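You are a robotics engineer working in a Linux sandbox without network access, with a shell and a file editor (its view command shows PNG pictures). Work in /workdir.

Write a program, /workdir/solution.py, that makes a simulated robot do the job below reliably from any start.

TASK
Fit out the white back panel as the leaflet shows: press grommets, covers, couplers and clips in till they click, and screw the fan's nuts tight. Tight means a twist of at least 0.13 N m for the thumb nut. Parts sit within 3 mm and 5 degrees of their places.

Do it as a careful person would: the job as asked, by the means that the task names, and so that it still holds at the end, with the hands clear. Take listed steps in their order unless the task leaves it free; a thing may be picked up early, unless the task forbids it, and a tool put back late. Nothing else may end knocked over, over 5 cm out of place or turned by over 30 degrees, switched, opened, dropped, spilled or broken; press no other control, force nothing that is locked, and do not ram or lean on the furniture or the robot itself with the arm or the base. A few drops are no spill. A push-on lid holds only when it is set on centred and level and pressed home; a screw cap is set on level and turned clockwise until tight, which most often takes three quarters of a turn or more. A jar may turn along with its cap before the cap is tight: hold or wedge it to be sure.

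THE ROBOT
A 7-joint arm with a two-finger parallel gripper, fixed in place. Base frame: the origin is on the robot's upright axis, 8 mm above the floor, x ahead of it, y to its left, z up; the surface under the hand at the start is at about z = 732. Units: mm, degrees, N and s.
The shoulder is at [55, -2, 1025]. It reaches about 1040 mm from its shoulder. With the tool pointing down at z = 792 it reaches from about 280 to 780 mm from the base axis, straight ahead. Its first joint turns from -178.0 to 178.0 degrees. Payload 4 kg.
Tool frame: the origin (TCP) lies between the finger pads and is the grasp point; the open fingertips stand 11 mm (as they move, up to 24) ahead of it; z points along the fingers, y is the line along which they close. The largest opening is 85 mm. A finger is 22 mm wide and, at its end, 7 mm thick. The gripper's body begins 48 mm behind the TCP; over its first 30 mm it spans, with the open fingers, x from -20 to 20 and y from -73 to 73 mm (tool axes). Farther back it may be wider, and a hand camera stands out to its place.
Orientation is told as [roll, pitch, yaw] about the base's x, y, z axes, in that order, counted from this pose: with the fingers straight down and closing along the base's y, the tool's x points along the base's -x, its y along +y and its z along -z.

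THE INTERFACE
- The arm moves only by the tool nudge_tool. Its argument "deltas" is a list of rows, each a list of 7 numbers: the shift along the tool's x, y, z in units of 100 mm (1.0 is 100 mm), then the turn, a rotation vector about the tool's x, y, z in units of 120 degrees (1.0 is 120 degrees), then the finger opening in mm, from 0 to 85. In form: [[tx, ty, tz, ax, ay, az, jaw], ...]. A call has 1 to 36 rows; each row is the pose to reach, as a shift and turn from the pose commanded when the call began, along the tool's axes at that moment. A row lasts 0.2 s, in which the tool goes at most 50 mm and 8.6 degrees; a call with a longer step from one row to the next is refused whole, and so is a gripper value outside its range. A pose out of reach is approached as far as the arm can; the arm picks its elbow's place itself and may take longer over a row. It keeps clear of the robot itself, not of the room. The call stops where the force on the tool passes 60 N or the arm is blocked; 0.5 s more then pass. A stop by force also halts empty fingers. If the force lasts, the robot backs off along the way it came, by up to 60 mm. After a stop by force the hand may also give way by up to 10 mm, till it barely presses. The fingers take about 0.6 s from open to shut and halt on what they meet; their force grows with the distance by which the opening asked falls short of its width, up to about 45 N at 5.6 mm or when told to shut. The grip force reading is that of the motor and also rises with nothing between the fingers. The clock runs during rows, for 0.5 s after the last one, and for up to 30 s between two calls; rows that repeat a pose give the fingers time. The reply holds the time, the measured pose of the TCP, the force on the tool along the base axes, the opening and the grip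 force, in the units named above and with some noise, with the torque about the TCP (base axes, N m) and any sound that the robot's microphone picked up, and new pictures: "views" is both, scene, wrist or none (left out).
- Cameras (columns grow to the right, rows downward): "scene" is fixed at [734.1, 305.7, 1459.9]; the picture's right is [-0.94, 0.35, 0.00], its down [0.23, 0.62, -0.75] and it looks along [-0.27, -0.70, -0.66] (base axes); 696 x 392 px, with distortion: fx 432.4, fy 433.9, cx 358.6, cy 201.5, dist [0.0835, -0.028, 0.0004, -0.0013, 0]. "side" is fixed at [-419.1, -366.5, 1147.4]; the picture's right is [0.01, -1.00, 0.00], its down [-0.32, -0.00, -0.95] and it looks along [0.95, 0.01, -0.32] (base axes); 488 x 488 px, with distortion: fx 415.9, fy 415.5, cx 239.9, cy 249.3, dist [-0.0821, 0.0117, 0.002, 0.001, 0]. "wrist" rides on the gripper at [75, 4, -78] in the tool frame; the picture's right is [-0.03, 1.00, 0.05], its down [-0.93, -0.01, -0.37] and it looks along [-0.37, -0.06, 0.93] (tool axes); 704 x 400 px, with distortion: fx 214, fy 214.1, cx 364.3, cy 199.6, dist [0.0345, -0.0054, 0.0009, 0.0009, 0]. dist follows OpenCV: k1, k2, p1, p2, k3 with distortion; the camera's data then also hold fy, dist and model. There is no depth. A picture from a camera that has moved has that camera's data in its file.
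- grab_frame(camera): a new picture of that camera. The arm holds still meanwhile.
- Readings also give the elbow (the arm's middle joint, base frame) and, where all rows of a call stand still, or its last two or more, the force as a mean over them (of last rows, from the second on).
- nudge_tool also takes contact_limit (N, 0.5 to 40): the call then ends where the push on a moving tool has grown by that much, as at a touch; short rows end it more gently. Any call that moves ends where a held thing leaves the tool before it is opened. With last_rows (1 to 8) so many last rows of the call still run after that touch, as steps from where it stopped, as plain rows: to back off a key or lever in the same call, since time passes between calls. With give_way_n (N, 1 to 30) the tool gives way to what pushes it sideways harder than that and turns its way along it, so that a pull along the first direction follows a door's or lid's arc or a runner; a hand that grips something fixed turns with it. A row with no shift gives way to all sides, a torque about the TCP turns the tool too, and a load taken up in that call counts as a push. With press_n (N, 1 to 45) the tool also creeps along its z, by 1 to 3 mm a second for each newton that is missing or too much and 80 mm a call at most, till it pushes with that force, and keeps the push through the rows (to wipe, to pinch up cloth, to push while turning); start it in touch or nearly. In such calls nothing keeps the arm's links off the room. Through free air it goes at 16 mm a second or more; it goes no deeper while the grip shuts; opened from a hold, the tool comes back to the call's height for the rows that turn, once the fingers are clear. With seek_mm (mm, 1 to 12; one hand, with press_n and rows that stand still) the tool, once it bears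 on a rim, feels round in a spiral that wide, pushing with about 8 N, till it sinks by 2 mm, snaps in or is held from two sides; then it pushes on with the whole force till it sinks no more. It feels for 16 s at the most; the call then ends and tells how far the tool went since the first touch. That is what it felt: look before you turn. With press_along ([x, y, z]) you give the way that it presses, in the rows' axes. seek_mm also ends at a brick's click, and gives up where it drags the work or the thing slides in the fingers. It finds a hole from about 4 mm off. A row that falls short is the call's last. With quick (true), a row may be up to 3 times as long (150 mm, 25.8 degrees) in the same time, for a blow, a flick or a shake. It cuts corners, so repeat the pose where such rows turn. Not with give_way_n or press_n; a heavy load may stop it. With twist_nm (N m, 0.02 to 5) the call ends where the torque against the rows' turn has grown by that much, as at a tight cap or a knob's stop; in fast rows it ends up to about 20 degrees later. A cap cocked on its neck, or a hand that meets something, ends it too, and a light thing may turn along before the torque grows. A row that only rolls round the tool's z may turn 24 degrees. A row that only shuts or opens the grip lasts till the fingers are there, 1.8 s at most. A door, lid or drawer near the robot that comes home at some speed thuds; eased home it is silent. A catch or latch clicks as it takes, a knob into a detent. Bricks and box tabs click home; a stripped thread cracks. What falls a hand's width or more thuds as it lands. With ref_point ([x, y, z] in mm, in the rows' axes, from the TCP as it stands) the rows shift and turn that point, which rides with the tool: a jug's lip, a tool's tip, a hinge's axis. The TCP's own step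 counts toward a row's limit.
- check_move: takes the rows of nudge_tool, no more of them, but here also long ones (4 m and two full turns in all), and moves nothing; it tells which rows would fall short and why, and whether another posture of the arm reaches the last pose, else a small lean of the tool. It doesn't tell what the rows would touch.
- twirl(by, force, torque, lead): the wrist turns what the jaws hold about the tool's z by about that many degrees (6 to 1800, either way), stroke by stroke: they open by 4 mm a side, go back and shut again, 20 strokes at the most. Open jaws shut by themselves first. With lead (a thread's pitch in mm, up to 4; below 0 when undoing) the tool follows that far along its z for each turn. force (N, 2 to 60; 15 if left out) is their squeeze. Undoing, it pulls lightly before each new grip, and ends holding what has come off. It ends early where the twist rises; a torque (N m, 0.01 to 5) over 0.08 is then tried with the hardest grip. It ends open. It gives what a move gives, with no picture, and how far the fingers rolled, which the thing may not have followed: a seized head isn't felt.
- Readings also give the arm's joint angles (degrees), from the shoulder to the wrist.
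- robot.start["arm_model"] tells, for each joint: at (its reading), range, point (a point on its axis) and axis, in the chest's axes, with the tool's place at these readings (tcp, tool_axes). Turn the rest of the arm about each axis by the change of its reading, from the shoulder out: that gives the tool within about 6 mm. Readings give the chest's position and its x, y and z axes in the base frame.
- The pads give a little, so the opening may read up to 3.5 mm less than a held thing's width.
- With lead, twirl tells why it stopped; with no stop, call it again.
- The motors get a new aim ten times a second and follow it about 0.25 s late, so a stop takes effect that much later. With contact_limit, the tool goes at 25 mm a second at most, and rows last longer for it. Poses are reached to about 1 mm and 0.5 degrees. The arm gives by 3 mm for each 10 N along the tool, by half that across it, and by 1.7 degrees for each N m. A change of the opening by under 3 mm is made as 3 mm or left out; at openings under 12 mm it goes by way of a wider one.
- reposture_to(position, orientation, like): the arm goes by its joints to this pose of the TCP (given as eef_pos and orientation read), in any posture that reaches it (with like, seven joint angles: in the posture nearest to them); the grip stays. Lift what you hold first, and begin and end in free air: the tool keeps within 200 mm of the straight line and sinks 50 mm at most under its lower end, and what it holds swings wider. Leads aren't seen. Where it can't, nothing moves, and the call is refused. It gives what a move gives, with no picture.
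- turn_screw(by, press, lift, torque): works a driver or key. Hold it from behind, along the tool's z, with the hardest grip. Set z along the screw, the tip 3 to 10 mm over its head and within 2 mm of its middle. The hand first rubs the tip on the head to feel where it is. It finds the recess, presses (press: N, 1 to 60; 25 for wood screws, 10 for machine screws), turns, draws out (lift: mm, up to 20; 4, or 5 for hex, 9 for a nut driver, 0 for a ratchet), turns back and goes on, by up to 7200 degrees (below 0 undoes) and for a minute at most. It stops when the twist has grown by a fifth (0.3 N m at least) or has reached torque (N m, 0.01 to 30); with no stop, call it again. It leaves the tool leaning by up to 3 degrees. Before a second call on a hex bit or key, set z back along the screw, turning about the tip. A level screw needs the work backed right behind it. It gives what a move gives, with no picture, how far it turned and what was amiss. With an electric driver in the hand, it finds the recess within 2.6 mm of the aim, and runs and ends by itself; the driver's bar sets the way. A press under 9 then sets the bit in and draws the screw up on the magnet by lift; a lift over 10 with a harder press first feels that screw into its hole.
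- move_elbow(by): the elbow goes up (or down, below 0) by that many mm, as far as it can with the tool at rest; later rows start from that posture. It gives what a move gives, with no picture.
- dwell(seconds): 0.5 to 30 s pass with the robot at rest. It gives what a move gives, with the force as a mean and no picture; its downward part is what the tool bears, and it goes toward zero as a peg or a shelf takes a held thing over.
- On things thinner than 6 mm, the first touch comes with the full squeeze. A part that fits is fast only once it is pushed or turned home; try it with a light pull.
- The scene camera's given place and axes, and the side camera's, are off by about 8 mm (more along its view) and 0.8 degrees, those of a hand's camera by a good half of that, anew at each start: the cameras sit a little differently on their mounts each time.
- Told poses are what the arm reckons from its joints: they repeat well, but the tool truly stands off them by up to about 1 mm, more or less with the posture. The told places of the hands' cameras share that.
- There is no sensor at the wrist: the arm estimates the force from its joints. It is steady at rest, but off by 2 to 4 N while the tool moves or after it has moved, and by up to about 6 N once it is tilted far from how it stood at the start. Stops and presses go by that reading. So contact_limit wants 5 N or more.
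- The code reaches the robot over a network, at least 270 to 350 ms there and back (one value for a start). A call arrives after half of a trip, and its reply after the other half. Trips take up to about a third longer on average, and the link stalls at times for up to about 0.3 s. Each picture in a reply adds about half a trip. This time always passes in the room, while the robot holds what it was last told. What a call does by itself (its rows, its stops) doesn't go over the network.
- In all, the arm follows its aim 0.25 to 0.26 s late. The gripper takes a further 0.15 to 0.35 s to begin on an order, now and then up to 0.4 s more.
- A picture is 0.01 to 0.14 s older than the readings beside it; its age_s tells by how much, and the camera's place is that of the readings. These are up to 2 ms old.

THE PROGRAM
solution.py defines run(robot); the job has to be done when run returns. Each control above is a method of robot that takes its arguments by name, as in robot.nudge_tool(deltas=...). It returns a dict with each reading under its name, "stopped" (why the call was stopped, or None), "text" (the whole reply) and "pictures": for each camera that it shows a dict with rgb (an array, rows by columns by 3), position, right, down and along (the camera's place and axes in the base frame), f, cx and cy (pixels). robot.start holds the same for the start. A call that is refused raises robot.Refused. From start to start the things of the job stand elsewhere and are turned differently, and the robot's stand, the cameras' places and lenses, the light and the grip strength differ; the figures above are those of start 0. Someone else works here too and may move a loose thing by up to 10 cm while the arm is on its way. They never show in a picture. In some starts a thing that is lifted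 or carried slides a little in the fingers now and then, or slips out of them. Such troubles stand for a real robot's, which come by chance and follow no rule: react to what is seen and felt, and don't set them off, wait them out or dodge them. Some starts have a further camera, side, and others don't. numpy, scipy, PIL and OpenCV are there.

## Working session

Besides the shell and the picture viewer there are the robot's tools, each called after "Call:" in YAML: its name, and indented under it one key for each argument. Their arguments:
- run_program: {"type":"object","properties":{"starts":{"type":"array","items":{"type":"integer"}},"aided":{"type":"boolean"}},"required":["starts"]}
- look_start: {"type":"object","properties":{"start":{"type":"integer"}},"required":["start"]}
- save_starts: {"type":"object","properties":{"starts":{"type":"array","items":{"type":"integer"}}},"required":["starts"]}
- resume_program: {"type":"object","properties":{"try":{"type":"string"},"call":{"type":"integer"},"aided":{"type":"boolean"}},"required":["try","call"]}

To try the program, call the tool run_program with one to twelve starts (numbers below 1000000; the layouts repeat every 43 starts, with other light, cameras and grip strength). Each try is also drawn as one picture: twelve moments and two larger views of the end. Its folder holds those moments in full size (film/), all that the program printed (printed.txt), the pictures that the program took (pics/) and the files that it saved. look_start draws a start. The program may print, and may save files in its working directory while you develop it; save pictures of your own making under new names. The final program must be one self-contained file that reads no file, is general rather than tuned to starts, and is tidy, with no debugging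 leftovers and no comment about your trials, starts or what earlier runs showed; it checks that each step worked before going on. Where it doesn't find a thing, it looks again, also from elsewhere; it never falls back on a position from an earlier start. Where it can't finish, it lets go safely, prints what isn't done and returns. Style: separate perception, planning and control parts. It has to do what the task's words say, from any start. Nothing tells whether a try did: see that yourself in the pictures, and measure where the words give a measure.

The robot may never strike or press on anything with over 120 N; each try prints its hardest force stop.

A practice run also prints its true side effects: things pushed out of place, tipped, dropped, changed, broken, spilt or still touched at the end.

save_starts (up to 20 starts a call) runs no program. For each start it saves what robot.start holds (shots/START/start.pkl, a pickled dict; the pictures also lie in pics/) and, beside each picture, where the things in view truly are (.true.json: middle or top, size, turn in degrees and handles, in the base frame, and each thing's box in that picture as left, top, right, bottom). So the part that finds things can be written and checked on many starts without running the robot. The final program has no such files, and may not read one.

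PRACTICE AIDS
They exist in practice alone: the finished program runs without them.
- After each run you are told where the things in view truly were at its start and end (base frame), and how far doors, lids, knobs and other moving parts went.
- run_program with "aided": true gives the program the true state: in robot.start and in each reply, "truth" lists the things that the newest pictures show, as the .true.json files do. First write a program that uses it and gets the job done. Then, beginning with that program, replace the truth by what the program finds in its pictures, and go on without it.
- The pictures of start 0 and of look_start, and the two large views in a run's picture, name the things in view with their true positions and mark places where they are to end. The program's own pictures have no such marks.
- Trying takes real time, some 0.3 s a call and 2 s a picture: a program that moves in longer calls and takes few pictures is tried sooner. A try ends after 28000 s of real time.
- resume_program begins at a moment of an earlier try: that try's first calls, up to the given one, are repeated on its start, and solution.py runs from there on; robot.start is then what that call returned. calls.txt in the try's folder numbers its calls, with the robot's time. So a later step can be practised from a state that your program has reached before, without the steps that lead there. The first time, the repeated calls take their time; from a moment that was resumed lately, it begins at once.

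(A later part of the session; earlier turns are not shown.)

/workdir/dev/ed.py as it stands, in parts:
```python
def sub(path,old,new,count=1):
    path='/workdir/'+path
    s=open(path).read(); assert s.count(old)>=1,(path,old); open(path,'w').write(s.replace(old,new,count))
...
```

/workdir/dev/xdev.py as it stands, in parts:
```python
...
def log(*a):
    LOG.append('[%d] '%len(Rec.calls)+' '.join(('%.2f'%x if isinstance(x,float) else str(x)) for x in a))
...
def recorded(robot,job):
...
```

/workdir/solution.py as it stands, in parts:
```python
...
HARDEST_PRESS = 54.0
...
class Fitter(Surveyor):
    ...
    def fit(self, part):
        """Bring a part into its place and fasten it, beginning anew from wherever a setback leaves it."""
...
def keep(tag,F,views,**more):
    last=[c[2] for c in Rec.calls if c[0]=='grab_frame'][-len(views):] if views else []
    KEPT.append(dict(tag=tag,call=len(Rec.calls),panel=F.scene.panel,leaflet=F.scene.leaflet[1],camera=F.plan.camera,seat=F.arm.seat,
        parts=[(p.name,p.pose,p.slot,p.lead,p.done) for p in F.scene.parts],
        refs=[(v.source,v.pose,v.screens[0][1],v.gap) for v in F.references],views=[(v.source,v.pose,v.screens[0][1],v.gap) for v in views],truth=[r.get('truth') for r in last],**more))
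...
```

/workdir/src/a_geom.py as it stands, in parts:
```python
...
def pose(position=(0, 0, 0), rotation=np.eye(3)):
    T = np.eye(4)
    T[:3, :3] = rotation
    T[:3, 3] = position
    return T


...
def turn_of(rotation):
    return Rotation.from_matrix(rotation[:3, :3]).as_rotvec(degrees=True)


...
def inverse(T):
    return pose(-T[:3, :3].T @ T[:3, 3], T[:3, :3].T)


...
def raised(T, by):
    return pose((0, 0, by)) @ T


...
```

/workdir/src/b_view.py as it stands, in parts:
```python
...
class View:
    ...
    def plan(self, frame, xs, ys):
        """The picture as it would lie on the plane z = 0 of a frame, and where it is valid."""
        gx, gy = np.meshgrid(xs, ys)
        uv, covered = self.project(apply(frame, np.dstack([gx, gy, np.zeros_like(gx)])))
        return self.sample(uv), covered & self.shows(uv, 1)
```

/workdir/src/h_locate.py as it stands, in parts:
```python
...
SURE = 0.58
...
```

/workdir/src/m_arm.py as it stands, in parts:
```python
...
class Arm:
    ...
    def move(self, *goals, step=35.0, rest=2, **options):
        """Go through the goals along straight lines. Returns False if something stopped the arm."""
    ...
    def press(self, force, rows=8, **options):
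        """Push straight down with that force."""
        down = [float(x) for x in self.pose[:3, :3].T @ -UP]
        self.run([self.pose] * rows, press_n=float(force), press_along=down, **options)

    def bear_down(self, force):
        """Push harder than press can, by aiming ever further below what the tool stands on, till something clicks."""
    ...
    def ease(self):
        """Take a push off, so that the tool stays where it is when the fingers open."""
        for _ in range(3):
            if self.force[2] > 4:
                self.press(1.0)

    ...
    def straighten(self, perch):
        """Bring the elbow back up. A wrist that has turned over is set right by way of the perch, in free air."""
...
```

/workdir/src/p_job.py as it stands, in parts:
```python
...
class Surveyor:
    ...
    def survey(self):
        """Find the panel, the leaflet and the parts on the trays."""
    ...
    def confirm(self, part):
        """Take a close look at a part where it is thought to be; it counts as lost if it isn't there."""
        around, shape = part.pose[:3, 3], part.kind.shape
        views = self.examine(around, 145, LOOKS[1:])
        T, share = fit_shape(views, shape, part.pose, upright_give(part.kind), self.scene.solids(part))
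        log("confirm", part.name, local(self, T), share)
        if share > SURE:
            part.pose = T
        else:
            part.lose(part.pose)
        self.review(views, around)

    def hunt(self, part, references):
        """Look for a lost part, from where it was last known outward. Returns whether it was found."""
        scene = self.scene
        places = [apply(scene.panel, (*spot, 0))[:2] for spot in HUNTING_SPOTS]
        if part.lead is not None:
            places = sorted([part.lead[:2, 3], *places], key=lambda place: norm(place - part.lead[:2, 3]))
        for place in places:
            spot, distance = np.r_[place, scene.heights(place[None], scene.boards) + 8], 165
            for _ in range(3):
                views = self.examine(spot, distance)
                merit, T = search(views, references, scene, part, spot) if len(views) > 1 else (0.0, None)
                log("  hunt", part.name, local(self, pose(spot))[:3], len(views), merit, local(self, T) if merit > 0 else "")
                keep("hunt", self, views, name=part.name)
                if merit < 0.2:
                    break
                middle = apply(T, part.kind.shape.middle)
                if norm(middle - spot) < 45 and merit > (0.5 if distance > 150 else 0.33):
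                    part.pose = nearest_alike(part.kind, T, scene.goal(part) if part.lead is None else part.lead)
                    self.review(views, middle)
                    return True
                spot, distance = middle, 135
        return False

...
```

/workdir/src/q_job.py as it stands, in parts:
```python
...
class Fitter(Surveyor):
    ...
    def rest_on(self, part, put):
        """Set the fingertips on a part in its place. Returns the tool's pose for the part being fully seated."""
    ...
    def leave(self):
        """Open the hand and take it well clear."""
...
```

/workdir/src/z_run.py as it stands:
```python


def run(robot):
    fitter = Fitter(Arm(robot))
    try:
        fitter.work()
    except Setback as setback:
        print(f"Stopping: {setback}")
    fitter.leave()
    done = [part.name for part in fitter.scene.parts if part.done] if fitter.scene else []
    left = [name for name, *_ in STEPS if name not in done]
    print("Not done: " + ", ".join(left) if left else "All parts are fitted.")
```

```bash
cd /workdir && cat src/f_panel.py src/g_hand.py src/h_locate.py src/i_search.py
```

```text
# ======================================================================================
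# Perception 4: the panel, and the hand camera's true seat
# ======================================================================================

SEARCH_HEIGHT = 768.0
PANEL_GIVE = (30, 30, 30, 5, 5, 10)


def panel_edges():
    """Edge samples of the panel's top; each has the white on its left."""
    outline = oblong(*PANEL_SIZE, 0, spacing=4.0)
    holes = np.vstack([ring(size[0], 0, at, 1.5) if len(size) == 1 else oblong(*size, 0, at)
                       for at, size in PANEL_HOLES.values()])
    samples = np.vstack([outline, holes * [1, 1, 1, -1, -1, -1]])
    return samples[:, :3], samples[:, 3:]


def match_panel(view, T, reach, screens=()):
    points, directions = panel_edges()
    keep = ~hidden(apply(T, points), view.eye, [(STUDS, T), *screens, *view.screens], 1.0)
    return Match(view, T, points[keep], -directions[keep], reach, signed=True)


def fit_panel(view, T, reaches, give=PANEL_GIVE, screens=()):
    """Refine the panel's pose. Returns it and the share of its edges that the picture bears out."""
    anchor = T
    for reach in reaches:
        match = match_panel(view, T, reach, screens)
        if match.weight.sum() < 40:
            return T, 0.0
        T = solve_pose([match], T, give, reach / 4, anchor)
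    match = match_panel(view, T, 2, screens)
    return T, float(np.mean((np.abs(match.offset) < 1.0) & (match.weight > 0))) if len(match.points) else 0.0


def panel_stencil(yaw, cell):
    half = int(195 / cell)
    grid = np.arange(-3 * half - 1, 3 * half + 2) * cell / 3
    x, y, _ = np.moveaxis(np.dstack([*np.meshgrid(grid, grid), np.zeros((len(grid),) * 2)]) @ turn((0, 0, yaw)), 2, 0)
    beyond = np.maximum(np.abs(x) - PANEL_SIZE[0] / 2, np.abs(y) - PANEL_SIZE[1] / 2)
    stencil = np.where(beyond < 0, np.where(beyond > -12, 1.0, 0.25), np.where(beyond < 12, -1.0, 0.0))
    for at, size in PANEL_HOLES.values():
        stencil[np.hypot(x - at[0], y - at[1]) < np.mean(size) / 2] = -2.5
    stencil -= (beyond < 12) * stencil.sum() / (beyond < 12).sum()
    return cv2.resize(stencil.astype(np.float32), (2 * half + 1,) * 2, interpolation=cv2.INTER_AREA)


def search_panel(view, middle, half, height):
    """The likeliest panel within half of middle (x, y) at about that height, and its share."""
    cell = 5.0
    grid = np.arange(-half - 200, half + 200, cell)
    rgb, valid = view.plan(flat(*middle, height), grid, grid)
    if valid.sum() < 500:
        return None, 0.0
    light = np.log(np.maximum(rgb.min(2), 0) + 20)
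    light[~valid] = np.median(light[valid])
    yaws = np.arange(0, 360, 4.0)
    scores = np.array([cv2.matchTemplate(light, panel_stencil(yaw, cell), cv2.TM_CCORR) for yaw in yaws])
    rim = (len(grid) - scores.shape[1]) // 2
    fits = []
    for row, column, _ in peaks(scores.max(0), 3, 10):
        for flip in (0, 180):
            guess = flat(middle[0] + grid[column + rim], middle[1] + grid[row + rim], height,
                         yaws[scores[:, row, column].argmax()] + flip)
            px = np.mean(view.focal) / norm(guess[:3, 3] - view.eye)
            reaches = [max(2.0, mm * px) for mm in (12, 9, 6, 4, 2, 1)]
            T, share = fit_panel(view, guess, reaches, (30, 30, 15, 1, 1, 10))
            fits.append((share * holes_dark(view, T), T))
    share, T = max(fits, key=lambda fit: fit[0])
    return T, share


def holes_dark(view, T):
    """The share of the panel's large holes that look darker than the top beside them."""
    middles = np.array([(*at, 0) for at, size in PANEL_HOLES.values() if min(size) > 12])
    uv, covered = view.project(apply(T, middles))
    beside = view.project(apply(T, middles * [1, 0, 0] + [0, -15, 0]))[0]
    dark = view.sample(uv).mean(1) < 0.75 * view.sample(beside).mean(1)
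    return float(np.mean(dark & covered & view.shows(uv)))


def calibrate(views, sightings):
    """From the panel as sighted in views from several poses: the camera's true seat relative
    to its told one, the panel's pose, and the mean misfit in mm."""
    seen = [inverse(view.pose) @ T for view, T in zip(views, sightings)]
    first = sightings[0]

    def misfit(x):
        gaps = [inverse(first @ twist(x[6:])) @ view.told @ twist(x[:6]) @ local for view, local in zip(views, seen)]
        return np.concatenate([np.r_[gap[:3, 3], 2.5 * turn_of(gap)] for gap in gaps])

    best = least_squares(misfit, np.zeros(12), loss="soft_l1", f_scale=0.5)
    return twist(best.x[:6]), first @ twist(best.x[6:]), float(np.abs(best.fun).mean())



# ======================================================================================
# The hand's own shape, and the scene as it is known
# ======================================================================================

PAD_WIDTH = 22.0
PALM = Shape([Box(40, 146, -98, -48, spacing=5)])


def tip_reach(gap):
    """How far the fingertips stand ahead of the TCP at this opening."""
    return np.sqrt(57.15 ** 2 - (gap / 2 - 4.9) ** 2) - 32.7


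@lru_cache(maxsize=None)
def fingers(gap):
    tip = tip_reach(gap)
    links = ((PAD_WIDTH, 7, 0, 0, 38, 1.2), (18, 7, 7, 8, 38, 2), (38, 34, 0, 38, 72, 4))
    return Shape([Box(width, thick, tip - far, tip - near, (0, side * (gap / 2 + out + thick / 2)), spacing)
                  for width, thick, out, near, far, spacing in links for side in (-1, 1)])


def housing(eye):
    """The gripper's body, the wrist and what they carry; the camera's lens is at eye in the tool frame."""
    return Shape([*PALM.solids, Cylinder(78, -350, -96, spacing=5),
                  Box(24, 36, -116, -76, (-41, 0), spacing=4), Box(48, 92, -162, -133, (58, 0), spacing=5),
                  Box(36, 32, eye[2] - 33, eye[2] + 3, eye[:2], spacing=4)])


class Part:
    """pose is None while it isn't known; lead then is where the part was last known to be.
    slot is where it was first seen; entry is how far over its place it meets its hole or stud.
    missed is set when a hunt for it has failed; misgrips are points where the fingers shut on nothing."""

    def __init__(self, name, kind, place, base):
        self.name, self.kind, self.place, self.base = name, KINDS[kind], place, base
        self.pose = self.lead = self.slot = None
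        self.entry = self.kind.peg or STUD_TOP - place[2]
        self.done = self.missed = False
        self.misgrips = []

    def lose(self, lead):
        self.pose, self.lead = None, lead


class Scene:
    def __init__(self, panel):
        self.panel = panel
        self.trays = [panel @ flat(*at, TRAY_LEVEL) for at in TRAY_PLACES]
        self.boards = [(BENCH, panel), (CRADLE, panel)] + [(TRAY, tray) for tray in self.trays]
        self.leaflet = self.leaflet_at(NEAREST_LEAFLET, 0)
        self.parts = [Part(*step) for step in STEPS]

    def leaflet_at(self, y, yaw):
        """The zone that the leaflet takes up if its foot crosses the panel's y axis there."""
        xs = np.arange(-340.0, 341.0)
        xs = xs[y + xs * np.sin(np.radians(yaw)) >= min(y, NEAREST_LEAFLET)]
        zone = Shape([Box(np.ptp(xs), 300, -100, 3, (xs.mean(), 150), spacing=1000)])
        return zone, self.panel @ flat(0, y, BENCH_LEVEL, yaw) @ twist((0, 0, 0, LEAFLET_SLOPE, 0, 0))

    def others(self, part=None):
        """All known parts but this one."""
        return [(other.kind.shape, other.pose) for other in self.parts if other is not part and other.pose is not None]

    def solids(self, part=None):
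        return [*self.boards, (STUDS, self.panel), *self.others(part)]

    def obstacles(self, part=None):
        return [*self.solids(part), self.leaflet]

    def goal(self, part):
        return self.panel @ flat(*part.place)

    def entered(self, part, T):
        """Whether the part, at T, is in its hole or on its studs."""
        offset = inverse(self.goal(part)) @ T
        return norm(offset[:2, 3]) < 2.5 and tilt_of(offset) < 9 and -3 < offset[2, 3] < part.entry - 3

    def heights(self, xy, solids):
        """The height of the topmost of the solids at each place."""
        above, below = (np.column_stack([xy, np.full(len(xy), self.panel[2, 3] + z)]) for z in (100, -100))
        return above[:, 2] - 200 * np.min([shape.entry(T, above, below, 0) for shape, T in solids], axis=0)

    def on_others(self, xy, part):
        """Which places are covered by other parts."""
        return self.heights(xy, self.boards + self.others(part)) > self.heights(xy, self.boards) + 1

    def in_holes(self, xy, margin):
        """Which places lie in a hole of the panel or a slot of a tray."""
        inside = np.zeros(len(xy), bool)
        for part in self.parts:
            for T in (part.slot, self.goal(part)) if part.kind.peg else ():
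                if T is not None:
                    depth = np.full(len(xy), T[2, 3] - part.kind.peg / 2)
                    inside |= part.kind.shape.distance(T, np.column_stack([xy, depth])) < min(margin, 3)
        return inside


# ======================================================================================
# Perception 5: parts on the trays, in the fingers and in their places
# ======================================================================================

SURE = 0.58
GONE = 0.35


def upright_give(kind, height=1.0):
    return (5, 5, height, 0, 0, 8 if kind.period else 0)


def nearest_alike(kind, T, other):
    """Of the poses in which the part looks the same as at T, the one turned least from the other."""
    return min((T @ S for S in kind.symmetries), key=lambda alike: norm(turn_of(inverse(other) @ alike)))


def find_leaflet(views, scene):
    """The line along which the leaflet stands on the bench, as its y and yaw in the panel's frame,
    or None. The paper is less red than the wood before it."""
    xs, ys = np.arange(-110, 111, 2.0), np.arange(85, 300, 2.0)
    x, y = np.meshgrid(xs, ys)
    bench = scene.panel @ flat(0, 0, BENCH_LEVEL)
    points = apply(bench, np.column_stack([x.ravel(), y.ravel(), np.zeros(x.size)]))
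    samples = []
    for view in views:
        rgb, valid = view.plan(bench, xs, ys)
        valid &= ~hidden(points, view.eye, [*view.screens, *scene.boards[1:]], 3).reshape(x.shape)
        samples.append(np.column_stack([x[valid], y[valid], np.log((rgb[..., 2] + 10) / (rgb[..., 0] + 10))[valid]]))
    x, y, blue = np.vstack(samples).T
    best = (0.08, None)
    for yaw in np.arange(-20, 20.5, 1.0):
        across = np.clip((y - x * np.tan(np.radians(yaw))) / 2, 0, None).astype(int)
        sums, counts = (np.convolve(np.bincount(across, weights, 200), np.ones(7))[:200] for weights in (blue, None))
        rise = np.where(np.minimum(counts[7:], counts[:-7]) > 250,
                        (sums / (counts + 1e-6))[7:] - (sums / (counts + 1e-6))[:-7], 0)
        if rise.max() > best[0]:
            best = (rise.max(), (2.0 * (rise.argmax() + 1), yaw))
    return best[1]


def tray_fits(views, tray, scene):
    """Where parts that aren't known yet may stand upright on a tray or in its slots, as (merit, kind, pose).
    Large shapes get a lead, since small ones can be read into their patterns."""
    fits = []
    for kind in dict.fromkeys(part.kind for part in scene.parts if part.pose is None):
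        for view in views:
            for guess in propose(view, kind, tray, np.array(TRAY_SIZE) / 2, scene.others(), 6):
                T, share = fit_shape(views, kind.shape, guess, upright_give(kind), scene.solids())
                if share > SURE - 0.05 and abs(T[2, 3] - tray[2, 3]) < 1.8:
                    fits.append((share + max(kind.size) / 200, kind, T))
    return fits


def find_on_trays(scene, tray_views):
    """Give the best fits that don't overlap to the parts of their kinds. A second round looks between them."""
    for _ in range(2):
        fits = [fit for tray, views in zip(scene.trays, tray_views) for fit in tray_fits(views, tray, scene)]
        for _, kind, T in sorted(fits, key=lambda fit: -fit[0]):
            waiting = [part for part in scene.parts if part.kind is kind and part.pose is None]
            if waiting and clearance(kind.shape, T, scene.others()) > 1:
                part = waiting[0]
                part.pose = part.slot = nearest_alike(kind, T, scene.goal(part))


def find_in_hand(view, kind, tool, in_tool):
    """Where a part sits in the fingers, in the tool frame, and the share of it that is seen.
    One picture hardly tells the distance; that is settled by taking a slide to go downward."""
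    expected = tool @ in_tool
    middle = apply(expected, (0, 0, np.mean(kind.sides)))
    fits = []
    for slide in (0, 2, 4, 6.5, 9):
        for pivot in (0, -9, 9, -20, 20):
            moved = pose(middle - slide * UP, turn(pivot * tool[:3, 1])) @ pose(-middle) @ expected
            T, share = fit_shape([view], kind.shape, moved, (4, 4, 4, 3, 3, 2 if kind.period else 0), [])
            fits.append((share - 0.004 * slide - 0.008 * abs(pivot), T))
    share, T = max(fits, key=lambda fit: fit[0])
    ray = apply(T, (0, 0, kind.top)) - view.eye
    weights = np.array([1 / 0.4, 1 / 0.4, 1 / 4.0])
    shift = apply(T, (0, 0, np.mean(kind.sides))) - middle
    along = -np.dot(weights * shift, weights * ray) / np.dot(weights * ray, weights * ray)
    return inverse(tool) @ pose(along * ray) @ T, share


# ======================================================================================
# Perception 6: a part that has gone astray and may lie any way
# ======================================================================================

UNKNOWN = 0.3


def unlikeness(colours, expectations):
    """For each pixel, how far it is from the nearest of the expectations (where it holds, colours); else inf."""
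    least = np.full(colours.shape[:2], np.inf)
    for valid, expected in expectations:
        if valid.sum() > 2000:
            valid, change = valid.reshape(least.shape), colours - expected
            change -= np.median(change[valid], axis=0)
            light = change.mean(2)
            unlike = np.hypot(light / 0.5, np.linalg.norm(change - light[..., None], axis=2) / 0.11)
            least = np.where(valid, np.minimum(least, unlike), least)
    return least


def novelty(view, references, scene, part):
    """For each pixel, from 0 to 1: how unlike the references it shows its spot of the boards,
    or, where none of them saw that spot, how unlike the rest of that board."""
    grid = np.dstack(np.meshgrid(np.arange(0.5, view.width, 2), np.arange(0.5, view.height, 2)))
    ends = view.eye + 900 * view.rays(grid)
    reach = np.min([shape.entry(T, view.eye[None], ends, 0) for shape, T in scene.boards], axis=0)
    points = view.eye + np.minimum(reach, 1)[:, None] * (ends - view.eye)
    screens = [*view.screens, (STUDS, scene.panel), scene.leaflet, *scene.others(part)]
    bare = (reach < 1) & ~hidden(points, view.eye, screens, 1)
    earlier = []
    for reference in references:
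        uv, valid = reference.project(points)
        valid &= reference.shows(uv) & bare
        valid[valid] = ~hidden(points[valid], reference.eye, [*reference.screens, *scene.boards, scene.leaflet], 0.5)
        earlier.append((valid, reference.sample(uv.reshape(grid.shape), reference.tones)))
    local, (low, high) = apply(inverse(scene.panel), points), np.transpose(BENCH_AREA)
    bare &= np.all((low < local[:, :2]) & (local[:, :2] < high), axis=1) & ~scene.in_holes(points[:, :2], 3)
    boards = [(bare & (np.abs(local[:, 2] - level) < 0.1), 0) for level in (0, TRAY_LEVEL, BENCH_LEVEL)]
    colours = view.sample(grid, view.tones)
    unlike = unlikeness(colours, earlier)
    unlike = np.where(np.isfinite(unlike), unlike, unlikeness(colours, boards))
    new = np.where(np.isfinite(unlike), np.clip((unlike - 0.45) / 0.6, 0, 1), UNKNOWN).astype(np.float32)
    return cv2.resize(cv2.morphologyEx(new, cv2.MORPH_OPEN, np.ones((3, 3))), (view.width, view.height))


def sightings(views, maps, scene, kind, count):
    """Where, by the views' novelty maps, something of this kind's size may lie, as (strength, point)."""
    cell, spread = 3.0, 0.45 * kind.shape.radius
    xs, ys = (np.arange(*limits, cell) for limits in BENCH_AREA)
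    places = apply(scene.panel, np.dstack([*np.meshgrid(xs, ys), np.zeros((len(ys), len(xs)))]))
    floor = scene.heights(places.reshape(-1, 3)[:, :2], scene.boards).reshape(places.shape[:2])
    layers = []
    for height in np.arange(2, 46, 4):
        points = np.dstack([places[..., :2], floor + height])
        seen = []
        for view, new in zip(views, maps):
            uv, covered = view.project(points)
            layer = np.where(covered & view.shows(uv), view.sample(uv, new), 0.5 * UNKNOWN)
            seen.append(cv2.GaussianBlur(layer.astype(np.float32), (0, 0), spread / cell))
        layers.append((np.mean(seen, axis=0) + np.min(seen, axis=0)) / 2)
    return [(strength, np.array([*places[row, column, :2],
                                 floor[row, column] + 2 + 4 * np.argmax([layer[row, column] for layer in layers])]))
            for row, column, strength in peaks(np.max(layers, axis=0), count, int(kind.shape.radius / cell))]


@lru_cache(maxsize=None)
def attitudes(kind):
    """Rotations that cover, evenly, all the ways in which a part can look."""
    step = np.clip(260 / kind.shape.radius, 9, 15)
    rotations = []
    for tilt in np.linspace(0, 180, 2 * round(90 / step) + 1):
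        toward = np.linspace(0, 360, max(1, round(360 * np.sin(np.radians(tilt)) / step)), endpoint=False)
        spins = np.linspace(0, kind.period, max(1, round(kind.period / step)), endpoint=False)
        rotations += [turn((0, 0, a)) @ turn((tilt, 0, 0)) @ turn((0, 0, b)) for a in toward for b in spins]
    return rotations


def poses_near(views, kind, point, count):
    """The poses, with the part's middle near that point, whose edges suit the pictures best."""
    shape = kind.shape
    step = max(1.4, shape.radius / 13)
    across, up = np.arange(-5, 6) * step, np.arange(-3, 5) * 2.0 * step
    shifts = np.stack(np.meshgrid(across, across, up), -1).reshape(-1, 3)
    fields, offsets = [], []
    for view in views:
        scale = view.focal[0] / norm(point - view.eye)
        field = grain_field(view.rgb, np.ones(view.rgb.shape[:2]), 0.6 * step * scale)
        fields.append((field[..., 0] + 1j * field[..., 1]).astype(np.complex64).ravel())
        offsets.append(np.round(view.project(point + shifts)[0] - view.project(point)[0]) @ (1, view.width))
    found = []
    for rotation in attitudes(kind):
        T = pose(point - rotation @ shape.middle, rotation)
        score, total = np.zeros(len(shifts)), 10
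        for view, field, offset in zip(views, fields, offsets):
            points, directions = shape.edges(T, view.eye)
            some = slice(None, None, 1 + len(points) // 70)
            uv, normals, seen = image_normals(view, apply(T, points[some]), directions[some] @ rotation.T)
            pixels = (np.round(uv[seen]) @ (1, view.width)).astype(int) + offset.astype(int)[:, None]
            score += (field.take(pixels, mode="clip") @ (normals[seen] @ (1, -1j)).astype(np.complex64) ** 2).real
            total += seen.sum()
        found.append((score.max() / total, pose(shifts[score.argmax()]) @ T))
    return [T for _, T in sorted(found, key=lambda item: -item[0])[:count]]


def overlap(views, maps, kind, T):
    """How well the part at T accounts for what is new around it, from 0 to 1."""
    shares = []
    for view, new in zip(views, maps):
        outline = np.zeros(new.shape, np.uint8)
        for solid in kind.shape.solids:
            cv2.fillConvexPoly(outline, cv2.convexHull(np.round(view.project(apply(T, solid.hull))[0]).astype(np.int32)), 1)
        inside, about = outline > 0, cv2.dilate(outline, np.ones((25, 25))) > 0
        spill = np.clip(new[about & ~inside] - UNKNOWN, 0, 1).sum()
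        shares.append(new[inside].sum() / (inside.sum() + spill + 1))
    return float(np.mean(shares))


def implausible(scene, part, T):
    """By how many mm the part at T would sink into the boards or hang in the air."""
    skin = apply(T, part.kind.shape.skin)
    skin = skin[~scene.in_holes(skin[:, :2], 2.5)]
    sunk = -min(shape.distance(place, skin).min(initial=0) for shape, place in scene.boards)
    return max(sunk, clearance(part.kind.shape, T, scene.solids(part)))


def blind_spots(scene, part, centre):
    """Points near the centre where the part could lie without looking new: where it was, in its slot,
    in its place, or on another part."""
    places = np.array([T[:2, 3] for T in (part.lead, part.slot, scene.goal(part)) if T is not None])
    if part.lead is not None:
        around = part.lead[:2, 3] + sorted(product(range(-45, 46, 15), repeat=2), key=norm)[1:]
        places = np.vstack([places, around[scene.on_others(around, part)]])
    places = places[np.linalg.norm(places - centre[:2], axis=1) < 60]
    return list(np.column_stack([places, scene.heights(places, scene.boards + scene.others(part)) + 6]))


def search(views, references, scene, part, centre):
    """The merit of the likeliest pose of a part that may lie any way, and that pose. The views aim at the centre."""
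    kind, screens = part.kind, scene.solids(part)
    maps = [novelty(view, references, scene, part) for view in views]
    flip = pose(kind.shape.middle, turn((180, 0, 0))) @ pose(-kind.shape.middle)

    def judged(guess, tilt=12):
        give = (5, 5, 6, tilt, tilt, 12 if kind.period else 0)
        T, share = fit_shape(views, kind.shape, guess, give, screens, (5, 3.5, 2.5, 1.5, 1.2))
        shown = np.mean([edges_in_view(view, kind.shape, T, screens) for view in views])
        middle = apply(T, kind.shape.middle)
        doubt = (0.04 * max(0, implausible(scene, part, T) - 2) + 0.06 * (tilt_of(T) > 110) - 0.04 * (tilt == 0)
                 + 0.15 * (scene.on_others(middle[None, :2], part)[0] and not scene.entered(part, T))
                 + 0.15 * sum(norm(middle - point) < 10 for point in part.misgrips))
        return ((share - 0.4) * np.sqrt(shown / len(kind.shape.edges(np.eye(4), (0, 50, 150))[0]))
                + 0.4 * overlap(views, maps, kind, T) - doubt), T

    spots = [point for strength, point in sightings(views, maps, scene, kind, 3) if strength > UNKNOWN + 0.1]
    best = (-1.0, None)
    for spot in spots + blind_spots(scene, part, centre):
        fits = sorted((judged(T) for T in poses_near(views, kind, spot, 30)), key=lambda fit: -fit[0])
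        fits += [judged(raised(T @ twin, up)) for _, T in fits[:2] for twin in (np.eye(4), flip) for up in (0, 6)]
        T = max(fits, key=lambda fit: fit[0])[1]
        if tilt_of(T) < 8:
            fits.append(judged(flat(*T[:3, 3], yaw_of(T)), tilt=0))
        best = max([best, *fits], key=lambda fit: fit[0])
        if best[0] > 0.5:
            break
    return best
```

```bash
cd /workdir && cat src/k_plan.py dev/xdev.py dev/x7.py dev/xfull.py dev/ev.sh dev/ed.py
```

```text
# ======================================================================================
# Planning 1: what the arm can reach
# ======================================================================================

SHOULDER = np.array([60.0, 0.0, 1025.0])
UPPER_ARM, FOREARM, WRIST_TO_TCP = 420.8, 314.3, 309.5
EASY_SPAN = (270.0, 714.0)


def attitude(yaw, lean=0.0):
    """The tool pointing down, its camera toward yaw + 180, leant about the closing line
    so that the fingers point toward the camera's side."""
    return turn((0, 0, yaw)) @ TOOL_DOWN @ turn((0, lean, 0))


def bearing(position):
    return np.degrees(np.arctan2(position[1] - SHOULDER[1], position[0] - SHOULDER[0]))


def yaw_and_lean(T):
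    """The tool's yaw, counted so that the last joint stays within its range, and its lean."""
    middle = bearing(T[:3, 3]) + 180
    yaw = middle + wrap(np.degrees(np.arctan2(-T[0, 1], T[1, 1])) - middle)
    return yaw, turn_of(attitude(yaw).T @ T[:3, :3])[1]


def strain(T):
    """How awkward this tool pose is for the arm: under 4 if it can keep its elbow up, inf if out of reach."""
    wrist = T[:3, 3] - WRIST_TO_TCP * T[:3, 2]
    span = norm(wrist - SHOULDER)
    if not EASY_SPAN[0] < span < EASY_SPAN[1]:
        return np.inf
    slope = (np.arccos((wrist[2] - SHOULDER[2]) / span)
             + np.arccos((FOREARM ** 2 + span ** 2 - UPPER_ARM ** 2) / (2 * FOREARM * span)))
    hand = (turn((0, 0, bearing(wrist))) @ turn((0, np.degrees(slope), 0))).T @ T[:3, :3]
    swivel, bend, roll = np.degrees([np.arctan2(hand[1, 2], hand[0, 2]), np.arccos(np.clip(hand[2, 2], -1, 1)),
                                     np.arctan2(-hand[2, 1], hand[2, 0])])
    if abs(swivel) < 100 and 20 < bend < 108 and abs(roll) < 150:
        return (swivel / 80) ** 2 + (roll / 110) ** 2
    sideways = abs(wrap(yaw_and_lean(T)[0] - bearing(T[:3, 3]) - 180))
    return 4 + abs(sideways - 75) / 40 if bend < 108 and sideways < 105 else np.inf


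def line(start, goal, step, swing=7.5):
    """Poses from start (left out) to goal, at most step mm and swing degrees apart."""
    angles = np.array([yaw_and_lean(T) for T in (start, goal)])
    rests = np.array([turn_of(attitude(*a).T @ T[:3, :3]) for a, T in zip(angles, (start, goal))])
    shift = goal[:3, 3] - start[:3, 3]
    sweep = norm(angles[1] - angles[0]) + norm(rests[1] - rests[0])
    count = int(np.ceil(max(norm(shift) / step, sweep / swing, 1)))
    return [pose(start[:3, 3] + u * shift, attitude(*((1 - u, u) @ angles)) @ turn((1 - u, u) @ rests))
            for u in np.arange(1, count + 1) / count]


def backed_off(tool, height):
    """The tool drawn back by that height within the plane of its pads."""
    way = UP - tool[2, 1] * tool[:3, 1]
    return pose(way * height / way[2]) @ tool


# ======================================================================================
# Planning 2: holds and transfers
# ======================================================================================

PLAY = 9.0
LEANS = (0, 7, 13, 19, 26, 33, 40, 47, 54, 62, 70, 80, 90, 100, 110, 120, 130, 140, 150, 160, 170, 180)
STAGING_SPOTS = ((0, -160), (-110, -160), (110, -160))


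class Hold:
    """A way to have a part in the fingers: its pose in the tool frame and its width there.
    In a rough hold the part turns as the fingers shut, so that neither is sure."""

    def __init__(self, in_tool, width, cost=0.0, rough=False):
        self.in_tool, self.width, self.cost, self.rough = in_tool, width, cost, rough

    def tool(self, part_pose):
        return part_pose @ inverse(self.in_tool)


def holds_at(kind, across, lean):
    """Holds on a part's head with the fingers at that lean to its axis, the firmest first."""
    rotation = attitude(90 - 90 * across, lean)
    width = kind.size[across]
    low, high = kind.sides
    breadth = min(kind.size[1 - across], PAD_WIDTH) if kind.period else 0
    face = np.array([x * attitude(90 - 90 * across)[:, 0] + z * UP
                     for x in np.linspace(-0.45, 0.45, 7) * breadth for z in np.linspace(low, high, 16)])
    holds = []
    for aside in (0, -4, 4, -7, 7, -9, 9):
        for depth in (-4.5, -3, -1.5, 0, 1.2, 2.5, 3.5, 6, 9):
            tip = (low + high) / 2 * UP + rotation @ (aside, 0, depth)
            x, _, z = ((face - tip) @ rotation).T
            covered = np.mean((np.abs(x) < PAD_WIDTH / 2 - 0.7) & (z < 0))
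            if covered * (high - low) > 2.6:
                tool = pose(tip - tip_reach(width) * rotation[:, 2], rotation)
                lowest = tip[2] - PAD_WIDTH / 2 * abs(rotation[2, 0])
                cramped = np.clip((1.5 if kind.peg else 3.5) - lowest, 0, 2) if abs(lean) < 35 else 0
                holds.append(Hold(inverse(tool), width, 6 * (1 - covered) + 2 * cramped + abs(aside) / 8 + across / 2))
    return sorted(holds, key=lambda hold: hold.cost)


def rough_holds(kind, T):
    """Holds that take a part from above, across its whole outline, however it lies; the firmest first."""
    middle, holds = apply(T, kind.shape.middle), []
    for yaw, lean in product(range(0, 360, 10), (0, 18, -18, 36)):
        rotation = attitude(yaw, lean)
        across = (apply(T, kind.shape.hull) - middle) @ rotation[:, 1]
        width = np.ptp(across)
        for aside, depth in product((0, -4, 4, -8, 8), (5, 2.5, 0, -2.5)):
            tip = middle + rotation @ (aside, across.min() + width / 2, depth)
            tool = pose(tip - tip_reach(width) * rotation[:, 2], rotation)
            cost = width / 6 + abs(aside) / 3 + abs(lean) / 9 + (5 - depth) / 2 + strain(tool)
            holds.append(Hold(inverse(tool) @ T, width, cost, rough=True))
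    return sorted((hold for hold in holds if hold.cost < np.inf), key=lambda hold: hold.cost)


def levelled(kind, T):
    """The same pose of a round part, turned about its axis so that its x lies level."""
    if kind.period or tilt_of(T) < 2:
        return T
    return T @ flat(0, 0, 0, np.degrees(np.arctan2(-T[2, 0], T[2, 1])))


class Transfer:
    """Take the part in that hold and bring it to put: to its goal if final, else to the bench."""

    def __init__(self, cost=np.inf, hold=None, put=None):
        self.cost, self.hold, self.put, self.final = cost, hold, put, False


class Planner:
    def __init__(self, scene, camera):
        self.scene = scene
        self.camera = camera
        self.housing = housing(camera[:3, 3])
        place = apply(scene.panel, (0, -60, 240))
        self.perch = pose(place, attitude(bearing(place) + 180))

    def room(self, tool, gap, obstacles):
        """The hand's clearance; its housing, known less well, has to keep 4 mm more."""
        least = clearance(fingers(round(gap)), tool, obstacles)
        return least if least < 0 else min(least, clearance(self.housing, tool, obstacles, 20) - 4)

    def stance_cost(self, tool, width, obstacles):
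        """How awkward it is to open or shut the fingers there; inf if it can't be done."""
        if any(self.room(tool, gap, obstacles) < 0.6 for gap in (width, width + PLAY)):
            return np.inf
        near, *farther = (self.room(backed_off(tool, h), width + PLAY, obstacles) for h in (4, 12, 24))
        if min(farther) < 1:
            return np.inf
        return max(strain(tool), strain(raised(tool, 45))) + 1.5 * max(0.0, 4.5 - near)

    def best_stance(self, hold, options, obstacles):
        """Of the options (least possible cost, extra cost, part pose), the cheapest and its cost."""
        best = (np.inf, None)
        for bound, extra, T in options:
            if bound >= best[0]:
                break
            cost = extra + self.stance_cost(hold.tool(T), hold.width, obstacles)
            if cost < best[0]:
                best = (cost, T)
        return best

    def link(self, part, puts, steepest):
        """The best transfer of a part, as it lies, to one of the puts (extra cost, pose)."""
        kind, obstacles = part.kind, self.scene.obstacles(part)
        start = levelled(kind, part.pose)
        if kind.period:
            cases = [([(0.0, start @ S)], [(extra, T @ S) for extra, T in puts]) for S in kind.symmetries]
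        else:
            cases = [([(0.0, start @ S) for S in kind.symmetries], puts)]

        def options(hold, poses):
            tools = [(extra, T, hold.tool(T)) for extra, T in poses]
            costs = [(extra + (1 + tool[2, 2]) * 6 + (tool[2, 1] * 4) ** 2, T, tool) for extra, T, tool in tools
                     if tool[2, 2] < -0.45 and abs(tool[2, 1]) < 0.65]
            bounds = [(extra + strain(tool), extra, T) for extra, T, tool in costs]
            return sorted((option for option in bounds if option[0] < np.inf), key=lambda option: option[0])

        queue = []
        for lean in {side * lean for lean in LEANS if lean <= steepest for side in (1, -1)}:
            for across, case in product((0, 1) if kind.period == 180 else (0,), cases):
                holds = holds_at(kind, across, lean)
                ends = [options(hold, poses) for hold in holds[:1] for poses in case]
                if holds and all(ends):
                    queue += [(hold.cost + ends[0][0][0] + ends[1][0][0], hold, ends) for hold in holds]
        best = Transfer()
        for bound, hold, ends in sorted(queue, key=lambda item: item[0]):
            if bound >= best.cost:
                break
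            put_cost, put = self.best_stance(hold, ends[1][:8], obstacles)
            if put_cost < np.inf:
                pick_cost, pick = self.best_stance(hold, ends[0], obstacles)
                if hold.cost + put_cost + pick_cost < best.cost:
                    own = inverse(pick) @ part.pose
                    best = Transfer(hold.cost + put_cost + pick_cost, Hold(hold.in_tool @ own, hold.width), put @ own)
        return best

    def stagings(self, part, rotations):
        """Poses in which the part would rest on a free stretch of the bench, turned any way about the upright."""
        kind, panel, others = part.kind, self.scene.panel, self.scene.others(part)
        for spot in STAGING_SPOTS:
            place = apply(panel, (*spot, BENCH_LEVEL))
            if all(norm((T[:3, 3] - place)[:2]) > 100 for _, T in others):
                break
        return [pose(place - (kind.shape.hull @ rotation[2]).min() * UP, turn((0, 0, yaw)) @ rotation)
                for rotation in rotations for yaw in bearing(place) + np.arange(0, 360, 15)]

    def transfer(self, part):
        """The next move for a part: to its goal if that can be done in one hold, if possible the same way round;
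        else to the bench: upright, or lying so that it can be set upright from there, or at least as it is."""
        kind, goal = part.kind, self.scene.goal(part)

        def turned(T):
            return abs(wrap(yaw_of(T) - yaw_of(goal))) / 90 if kind.period else 0.0

        direct = self.link(part, [(5 * min(turned(goal @ S), 1), goal @ S) for S in kind.symmetries], 35)
        direct.final = True
        if direct.cost < 14:
            return direct
        upright = self.link(part, [(turned(T), T) for T in self.stagings(part, [np.eye(3)])], 180)
        if min(direct.cost, upright.cost) < np.inf:
            return direct if direct.cost < upright.cost + 6 else upright
        sides = [turn((tilt, 0, 0)) @ turn((0, 0, yaw)) for tilt in (78, 90) for yaw in (0, 90, 180, 270)]
        puts = [(6 * abs(turn((0, 0, bearing(T[:3, 3])))[:, 0] @ T[:3, 2] + 0.2) + (tilt_of(T) - 78) / 6, T)
                for T in self.stagings(part, sides)]
        lying = self.link(part, puts, 180)
        if lying.cost < np.inf:
            return lying
        obstacles = self.scene.obstacles(part)
        for hold in rough_holds(kind, part.pose):
            if self.stance_cost(hold.tool(part.pose), hold.width, obstacles) < np.inf:
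                put = self.aside(part, hold, part.pose[:3, :3])
                if put is not None:
                    return Transfer(hold.cost, hold, put)
        return None

    def press_stance(self, part, put):
        """The tool pose and opening with which the fingertips stand on the middle of a seated part."""
        kind, obstacles = part.kind, self.scene.obstacles(part)
        gap = kind.bore + 0.5 if kind.bore else 14.0 if min(kind.size) > 30 else 0.0
        options = []
        for lean in (0, 7, 13, 19, 26):
            for yaw in np.arange(0, 360, 90 if kind.period else 15):
                rotation = attitude(yaw_of(put) + yaw, lean)
                low_edge = (-PAD_WIDTH / 2 * (lean > 0), 0, tip_reach(gap))
                tool = pose(apply(put, (0, 0, kind.top)) - rotation @ low_edge, rotation)
                if strain(tool) < np.inf:
                    options.append((lean / 3 + self.stance_cost(tool, gap, obstacles), tool))
            if any(cost < np.inf for cost, _ in options):
                return min(options, key=lambda option: option[0])[1], gap
        return None, gap

    def twirl_stance(self, part, put):
        """The upright hold, and the nut's pose in it, for turning a nut that sits on its stud at put."""
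        hold = holds_at(part.kind, 0, 0)[0]
        poses = [put @ S for S in part.kind.symmetries]
        options = [(0.0, abs(wrap(yaw_and_lean(hold.tool(T))[0] - bearing(T[:3, 3]) - 180)) / 30, T) for T in poses]
        return hold, self.best_stance(hold, options, self.scene.obstacles(part))[1]

    def aside(self, part, hold, rotation):
        """Where on the bench a part that is held so, and turned so, can be put down."""
        options = [(0.0, norm(turn_of(T[:3, :3] @ rotation.T)) / 90, T) for T in self.stagings(part, [rotation])]
        return self.best_stance(hold, options, self.scene.obstacles(part))[1]

    # ---- ways ----

    def way(self, start, goal, gap, part=None, hold=None):
        """Waypoints that rise no more than it takes to keep the hand, and the part in it, clear of things.
        While a part is lost, they keep over the height that it may reach."""
        obstacles = self.scene.obstacles(part if hold else None)
        if any(other.pose is None for other in self.scene.parts):
            obstacles.append((ANYWHERE, self.scene.panel))
        steps = [start] + line(start, goal, 8, 6)

        def clear(T):
            if hold is None:
                return self.room(T, gap, obstacles) > 9
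            return (self.room(T, gap, obstacles) > 6
                    and clearance(part.kind.shape, T @ hold.in_tool, obstacles) > (14 if hold.rough else 6))

        def climb(poses):
            height, heights = poses[0][2, 3], []
            for T in poses:
                while height < max(start[2, 3], goal[2, 3]) + 250 and not clear(raised(T, height - T[2, 3])):
                    height += 3
                heights.append(height)
            return np.array(heights)

        needed = np.minimum(climb(steps), climb(steps[::-1])[::-1])
        needed[[0, -1]] = np.maximum(needed[[0, -1]], (start[2, 3], goal[2, 3]))
        apart = np.abs(np.subtract.outer(*[np.arange(len(steps))] * 2))
        heights = np.max(needed - 6.0 * np.maximum(apart - 1, 0), axis=1)
        bends = np.r_[True, np.abs(np.diff(heights, 2)) > 0.01, True]
        return [raised(T, height - T[2, 3]) for T, height, bend in zip(steps, heights, bends) if bend] + [goal]

    def vantage(self, point, distance, beyond, aside):
        """A tool pose from which the hand camera sees a point from about that distance, its line of sight
        tilted by about those degrees: to beyond the point, as seen from the robot, and to one side."""
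        yaw, options = bearing(point), []
        for more, off in product((0, 25, 55), (0, -10, 10, -22, 22, -36, 36)):
            lens = point + (distance + more) * turn((0, 0, yaw)) @ turn((aside, 0, 0)) @ turn((0, beyond + off, 0)) @ UP
            for roll, lean in product((0, -35, 35, -70, 70), (0, -10, 10, -20, 20, 30)):
                rotation = attitude(yaw + 180 + roll, lean)
                tool = pose(lens - rotation @ self.camera[:3, 3], rotation)
                x, y, z = apply(inverse(tool @ self.camera), point)
                if abs(x) < 0.8 * z and -0.5 * z < y < 0.2 * z:
                    cost = (x / z / 0.6) ** 2 + ((y / z + 0.15) / 0.3) ** 2 + abs(off) / 5 + more / 25 + abs(roll) / 50
                    options.append((cost, tool))
        for _, tool in sorted(options, key=lambda option: option[0]):
            if strain(tool) < 1.2 and self.room(tool, 85, self.scene.obstacles()) > 14:
                return tool
        return None


import pickle, copy, time
np.set_printoptions(suppress=True,precision=2,linewidth=250)
LOG=[]; KEPT=[]
def log(*a):
    LOG.append('[%d] '%len(Rec.calls)+' '.join(('%.2f'%x if isinstance(x,float) else str(x)) for x in a))
def local(F,T):
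    D=inverse(F.scene.panel)@T
    return [round(float(x),1) for x in (*D[:3,3],yaw_of(D),tilt_of(D))]
def keep(tag,F,views,**more):
    last=[c[2] for c in Rec.calls if c[0]=='grab_frame'][-len(views):] if views else []
    KEPT.append(dict(tag=tag,call=len(Rec.calls),panel=F.scene.panel,leaflet=F.scene.leaflet[1],camera=F.plan.camera,seat=F.arm.seat,
        parts=[(p.name,p.pose,p.slot,p.lead,p.done) for p in F.scene.parts],
        refs=[(v.source,v.pose,v.screens[0][1],v.gap) for v in F.references],views=[(v.source,v.pose,v.screens[0][1],v.gap) for v in views],truth=[r.get('truth') for r in last],**more))
_look=Arm.look
def _look2(s):
    v=_look(s); v.source=Rec.calls[-1][2]['pictures']['wrist']; v.gap=s.gap; return v
Arm.look=_look2
class Rec:
    calls=[]
    def __init__(s,robot): s.robot=robot; s.start=robot.start; s.Refused=robot.Refused
    def __getattr__(s,name):
        def call(**k):
            try: r=getattr(s.robot,name)(**k)
            except s.Refused as e:
                Rec.calls.append((name,k,str(e))); log('REFUSED',name,str(e)); raise
            Rec.calls.append((name,k,dict(r)))
            if r.get('heard') and r['heard']!='snap': log('HEARD',r['heard'])
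            if r.get('stopped') and 'left the tool' in r['stopped']: log('LEFT',r['stopped'][:50])
            return r
        return call
def recorded(robot,job):
    import traceback
    try: job(Rec(robot))
    except Exception: log('CRASH',traceback.format_exc()); print(traceback.format_exc()[-600:])
    finally:
        open('log.txt','w').write('\n'.join(LOG)+'\n')
        blob=pickle.dumps((dict(robot.start),Rec.calls,KEPT))
        for i in range(0,len(blob),38000000): open('rec%d.bin'%(i//38000000),'wb').write(blob[i:i+38000000])

def nut_test(robot):
    F=Fitter(Arm(robot)); arm=F.arm
    F.survey()
    for p in F.scene.parts:
        if p.pose is None: p.missed=True
    P={p.name:p for p in F.scene.parts}
    def state(tag,part):
        arm.grip(40)
        r=robot.grab_frame(camera='wrist')
        ts=[t for t in r.get('truth') or [] if t['name']=='thumb nut']
        t=min(ts,key=lambda t:norm(np.array(t['centre'])-F.scene.goal(part)[:3,3])) if ts else None
        log('NUT',tag,t and (t['centre'],t['yaw'],t['foot_top_z']),{k:last.get(k) for k in('stopped','fingers rolled','heard')})
        arm.grip(27)
    def tighten(part,put):
        nonlocal last
        hold,at=F.plan.twirl_stance(part,raised(put,4))
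        at=F.straddle(part,hold,at); arm.grip(0); arm.press(5,rows=5)
        first=0.05 if part.name=='nut 1' else 0.2
        for _ in range(5):
            e=arm.twirl(by=1800,force=15,torque=first,lead=.7); last=arm.reply
            log('tw',e,arm.reply.get('fingers rolled'),arm.pose[2,3]-hold.tool(put)[2,3])
            if e: break
        state('first %.2f'%first,part)
        seq=[(90,t) for t in (.1,.13,.16,.2,.25,.3,.4,.5,.7,1.0)] if part.name=='nut 1' else [(90,.13),(90,.2),(-30,.08),(-30,.11),(-30,.13),(-30,.16),(-30,.2),(-30,.25)]
        for by,t in seq:
            arm.twirl(by=by,force=15,torque=t,lead=.7 if by>0 else -.7); last=arm.reply
            if t==seq[0][1]: log(arm.reply['text'][:600])
            state('%d %.2f'%(by,t),part)
        arm.move(raised(arm.pose,25),step=5)
    last={}
    F.tighten=tighten
    for n in('fan','guard','nut 1','nut 2'): F.fit(P[n])
    F.leave()
def run(robot): recorded(robot,nut_test)
_run=run
def run(robot): recorded(robot,_run)
#!/bin/bash
# events of a run
for d in /workdir/runs/$1_start*; do echo "== ${d##*_}"; grep -E "survey.*'|hunt.* 0\.[2-9]|SETBACK|review|LEFT|HEARD|REFUSED|CRASH|stage|press 45|SABO" $d/log.txt | sed 's/np.float64//g; s/stopped in row//' | cut -c1-${2:-150}; done
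def sub(path,old,new,count=1):
    path='/workdir/'+path
    s=open(path).read(); assert s.count(old)>=1,(path,old); open(path,'w').write(s.replace(old,new,count))
def between(path,start,end,new):
    path='/workdir/'+path
    s=open(path).read(); a=s.index(start); b=s.index(end,a) if end else len(s); open(path,'w').write(s[:a]+new+s[b:])
```

```bash
cd /workdir && PYTHONPATH=dev python3 - <<'E'
from ed import *
sub('src/p_job.py','        if share > SURE:\n            part.pose = T','        if share > LIKELY:\n            part.pose = T')
sub('src/h_locate.py','SURE = 0.58\n','SURE = 0.58\nLIKELY = 0.5\n')
sub('src/p_job.py','keep("hunt", self, views, name=part.name)','keep("hunt", self, views, name=part.name, spot=spot)')
E
grep -h "confirm" runs/013_*/log.txt runs/011_*/log.txt | awk '{print $NF, $2, $3}' | sort -n | head -20
cat > dev/strip.py <<'E'
import ast,glob,sys
src=''.join(open(f).read() for f in sorted(glob.glob('/workdir/src/[a-z]_*.py')))
tree=ast.parse(src); drop=set()
def isdev(v):
    if isinstance(v,ast.IfExp): v=v.body
    return isinstance(v,ast.Call) and isinstance(v.func,ast.Name) and v.func.id in('log','keep')
for n in ast.walk(tree):
    if isinstance(n,ast.Expr) and isdev(n.value): drop|=set(range(n.lineno,n.end_lineno+1))
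out=''.join(l for i,l in enumerate(src.splitlines(True),1) if i not in drop)
open('/workdir/solution.py','w').write(out)
# unused names
tree=ast.parse(out)
loads=[n.id for n in ast.walk(tree) if isinstance(n,ast.Name) and isinstance(n.ctx,ast.Load)]+[n.attr for n in ast.walk(tree) if isinstance(n,ast.Attribute) and isinstance(n.ctx,ast.Load)]
for n in ast.walk(tree):
    if isinstance(n,(ast.FunctionDef,ast.ClassDef)) and n.name not in loads and not n.name.startswith('__'): print('unused def',n.name)
    if isinstance(n,ast.Attribute) and isinstance(n.ctx,ast.Store) and n.attr not in loads: print('unused attr',n.attr)
    if isinstance(n,ast.FunctionDef):
        ld={m.id for m in ast.walk(n) if isinstance(m,ast.Name) and isinstance(m.ctx,ast.Load)}
        for m in ast.walk(n):
            if isinstance(m,ast.Name) and isinstance(m.ctx,ast.Store) and m.id not in ld and m.id!='_': print('unused local',n.name,m.id)
        for a in n.args.args:
            if a.arg not in ld and a.arg!='self': print('unused arg',n.name,a.arg)
for n in tree.body:
    if isinstance(n,ast.Assign):
        for t in ast.walk(n):
            if isinstance(t,ast.Name) and isinstance(t.ctx,ast.Store) and t.id not in loads: print('unused const',t.id)
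import builtins
defined={n.id for n in ast.walk(tree) if isinstance(n,ast.Name) and isinstance(n.ctx,ast.Store)}|{n.name for n in ast.walk(tree) if isinstance(n,(ast.FunctionDef,ast.ClassDef,ast.ExceptHandler))}|{n.arg for n in ast.walk(tree) if isinstance(n,ast.arg)}|{(n.asname or n.name) for n in ast.walk(tree) if isinstance(n,ast.alias)}|set(dir(builtins))
print('undefined',{n.id for n in ast.walk(tree) if isinstance(n,ast.Name)}-defined)
print(len(out.splitlines()),'lines; longest',max(map(len,out.splitlines())))
E
cat > dev/build.sh <<'E'
#!/bin/bash
# usage: build.sh experiment.py  -> library + experiment ; build.sh -> final (dev log calls stripped)
cd /workdir
if [ -n "$1" ]; then cat src/[a-y]_*.py "$@" > solution.py; else python3 dev/strip.py; fi
python3 -m py_compile solution.py
E
dev/build.sh
```

```text
0.25 confirm video
0.54 confirm clip
0.58 confirm clip
0.59 confirm clip
0.61 confirm clip
0.61 confirm clip
0.63 confirm clip
0.63 confirm clip
0.63 confirm clip
0.63 confirm clip
0.63 confirm clip
0.64 confirm clip
0.64 confirm clip
0.64 confirm clip
0.65 confirm aerial
0.65 confirm clip
0.66 confirm clip
0.66 confirm clip
0.67 confirm clip
0.67 confirm clip
unused arg edges eye
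undefined set()
1834 lines; longest 125
```

```bash
cd /workdir && cat > dev/x8.py <<'E'
def bear_test(robot):
    F=Fitter(Arm(robot)); arm=F.arm
    F.survey()
    P={p.name:p for p in F.scene.parts}
    for n in ('video coupler','clip 1','small grommet'):
        part=P[n]
        F.fit(part)
        tool=F.rest_on(part,part.pose)
        arm.press(45,rows=10); log('P45',arm.force,arm.pose[:3,3]-tool[:3,3])
        arm.press(45,rows=10); log('P45',arm.force,arm.pose[:3,3]-tool[:3,3])
        arm.bear_down(HARDEST_PRESS)
        arm.ease(); log('eased',arm.force,arm.pose[:3,3]-tool[:3,3])
        arm.move(raised(arm.pose,12),step=5)
    arm.move(raised(arm.pose,100))
    log('before',arm.reply['joint angles'])
    arm.reply=dict(arm.reply); arm.reply['joint angles']=[0,0,0,0,100,0,0]
    arm.straighten(F.plan.perch)
    log('after',arm.reply['joint angles'],arm.pose[:3,3]-F.plan.perch[:3,3],turn_of(inverse(F.plan.perch)@arm.pose),arm.reply['text'][:300])
    arm.reply=dict(arm.reply); arm.reply['joint angles']=[0,0,30,0,0,10,0]
    arm.straighten(F.plan.perch)
    log('after',arm.reply['joint angles'],arm.pose[:3,3]-F.plan.perch[:3,3],arm.reply['text'][:300])
    F.leave()
def run(robot): recorded(robot,bear_test)
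E
dev/build.sh src/z_run.py dev/xdev.py dev/x8.py
```

```text
(no output)
```

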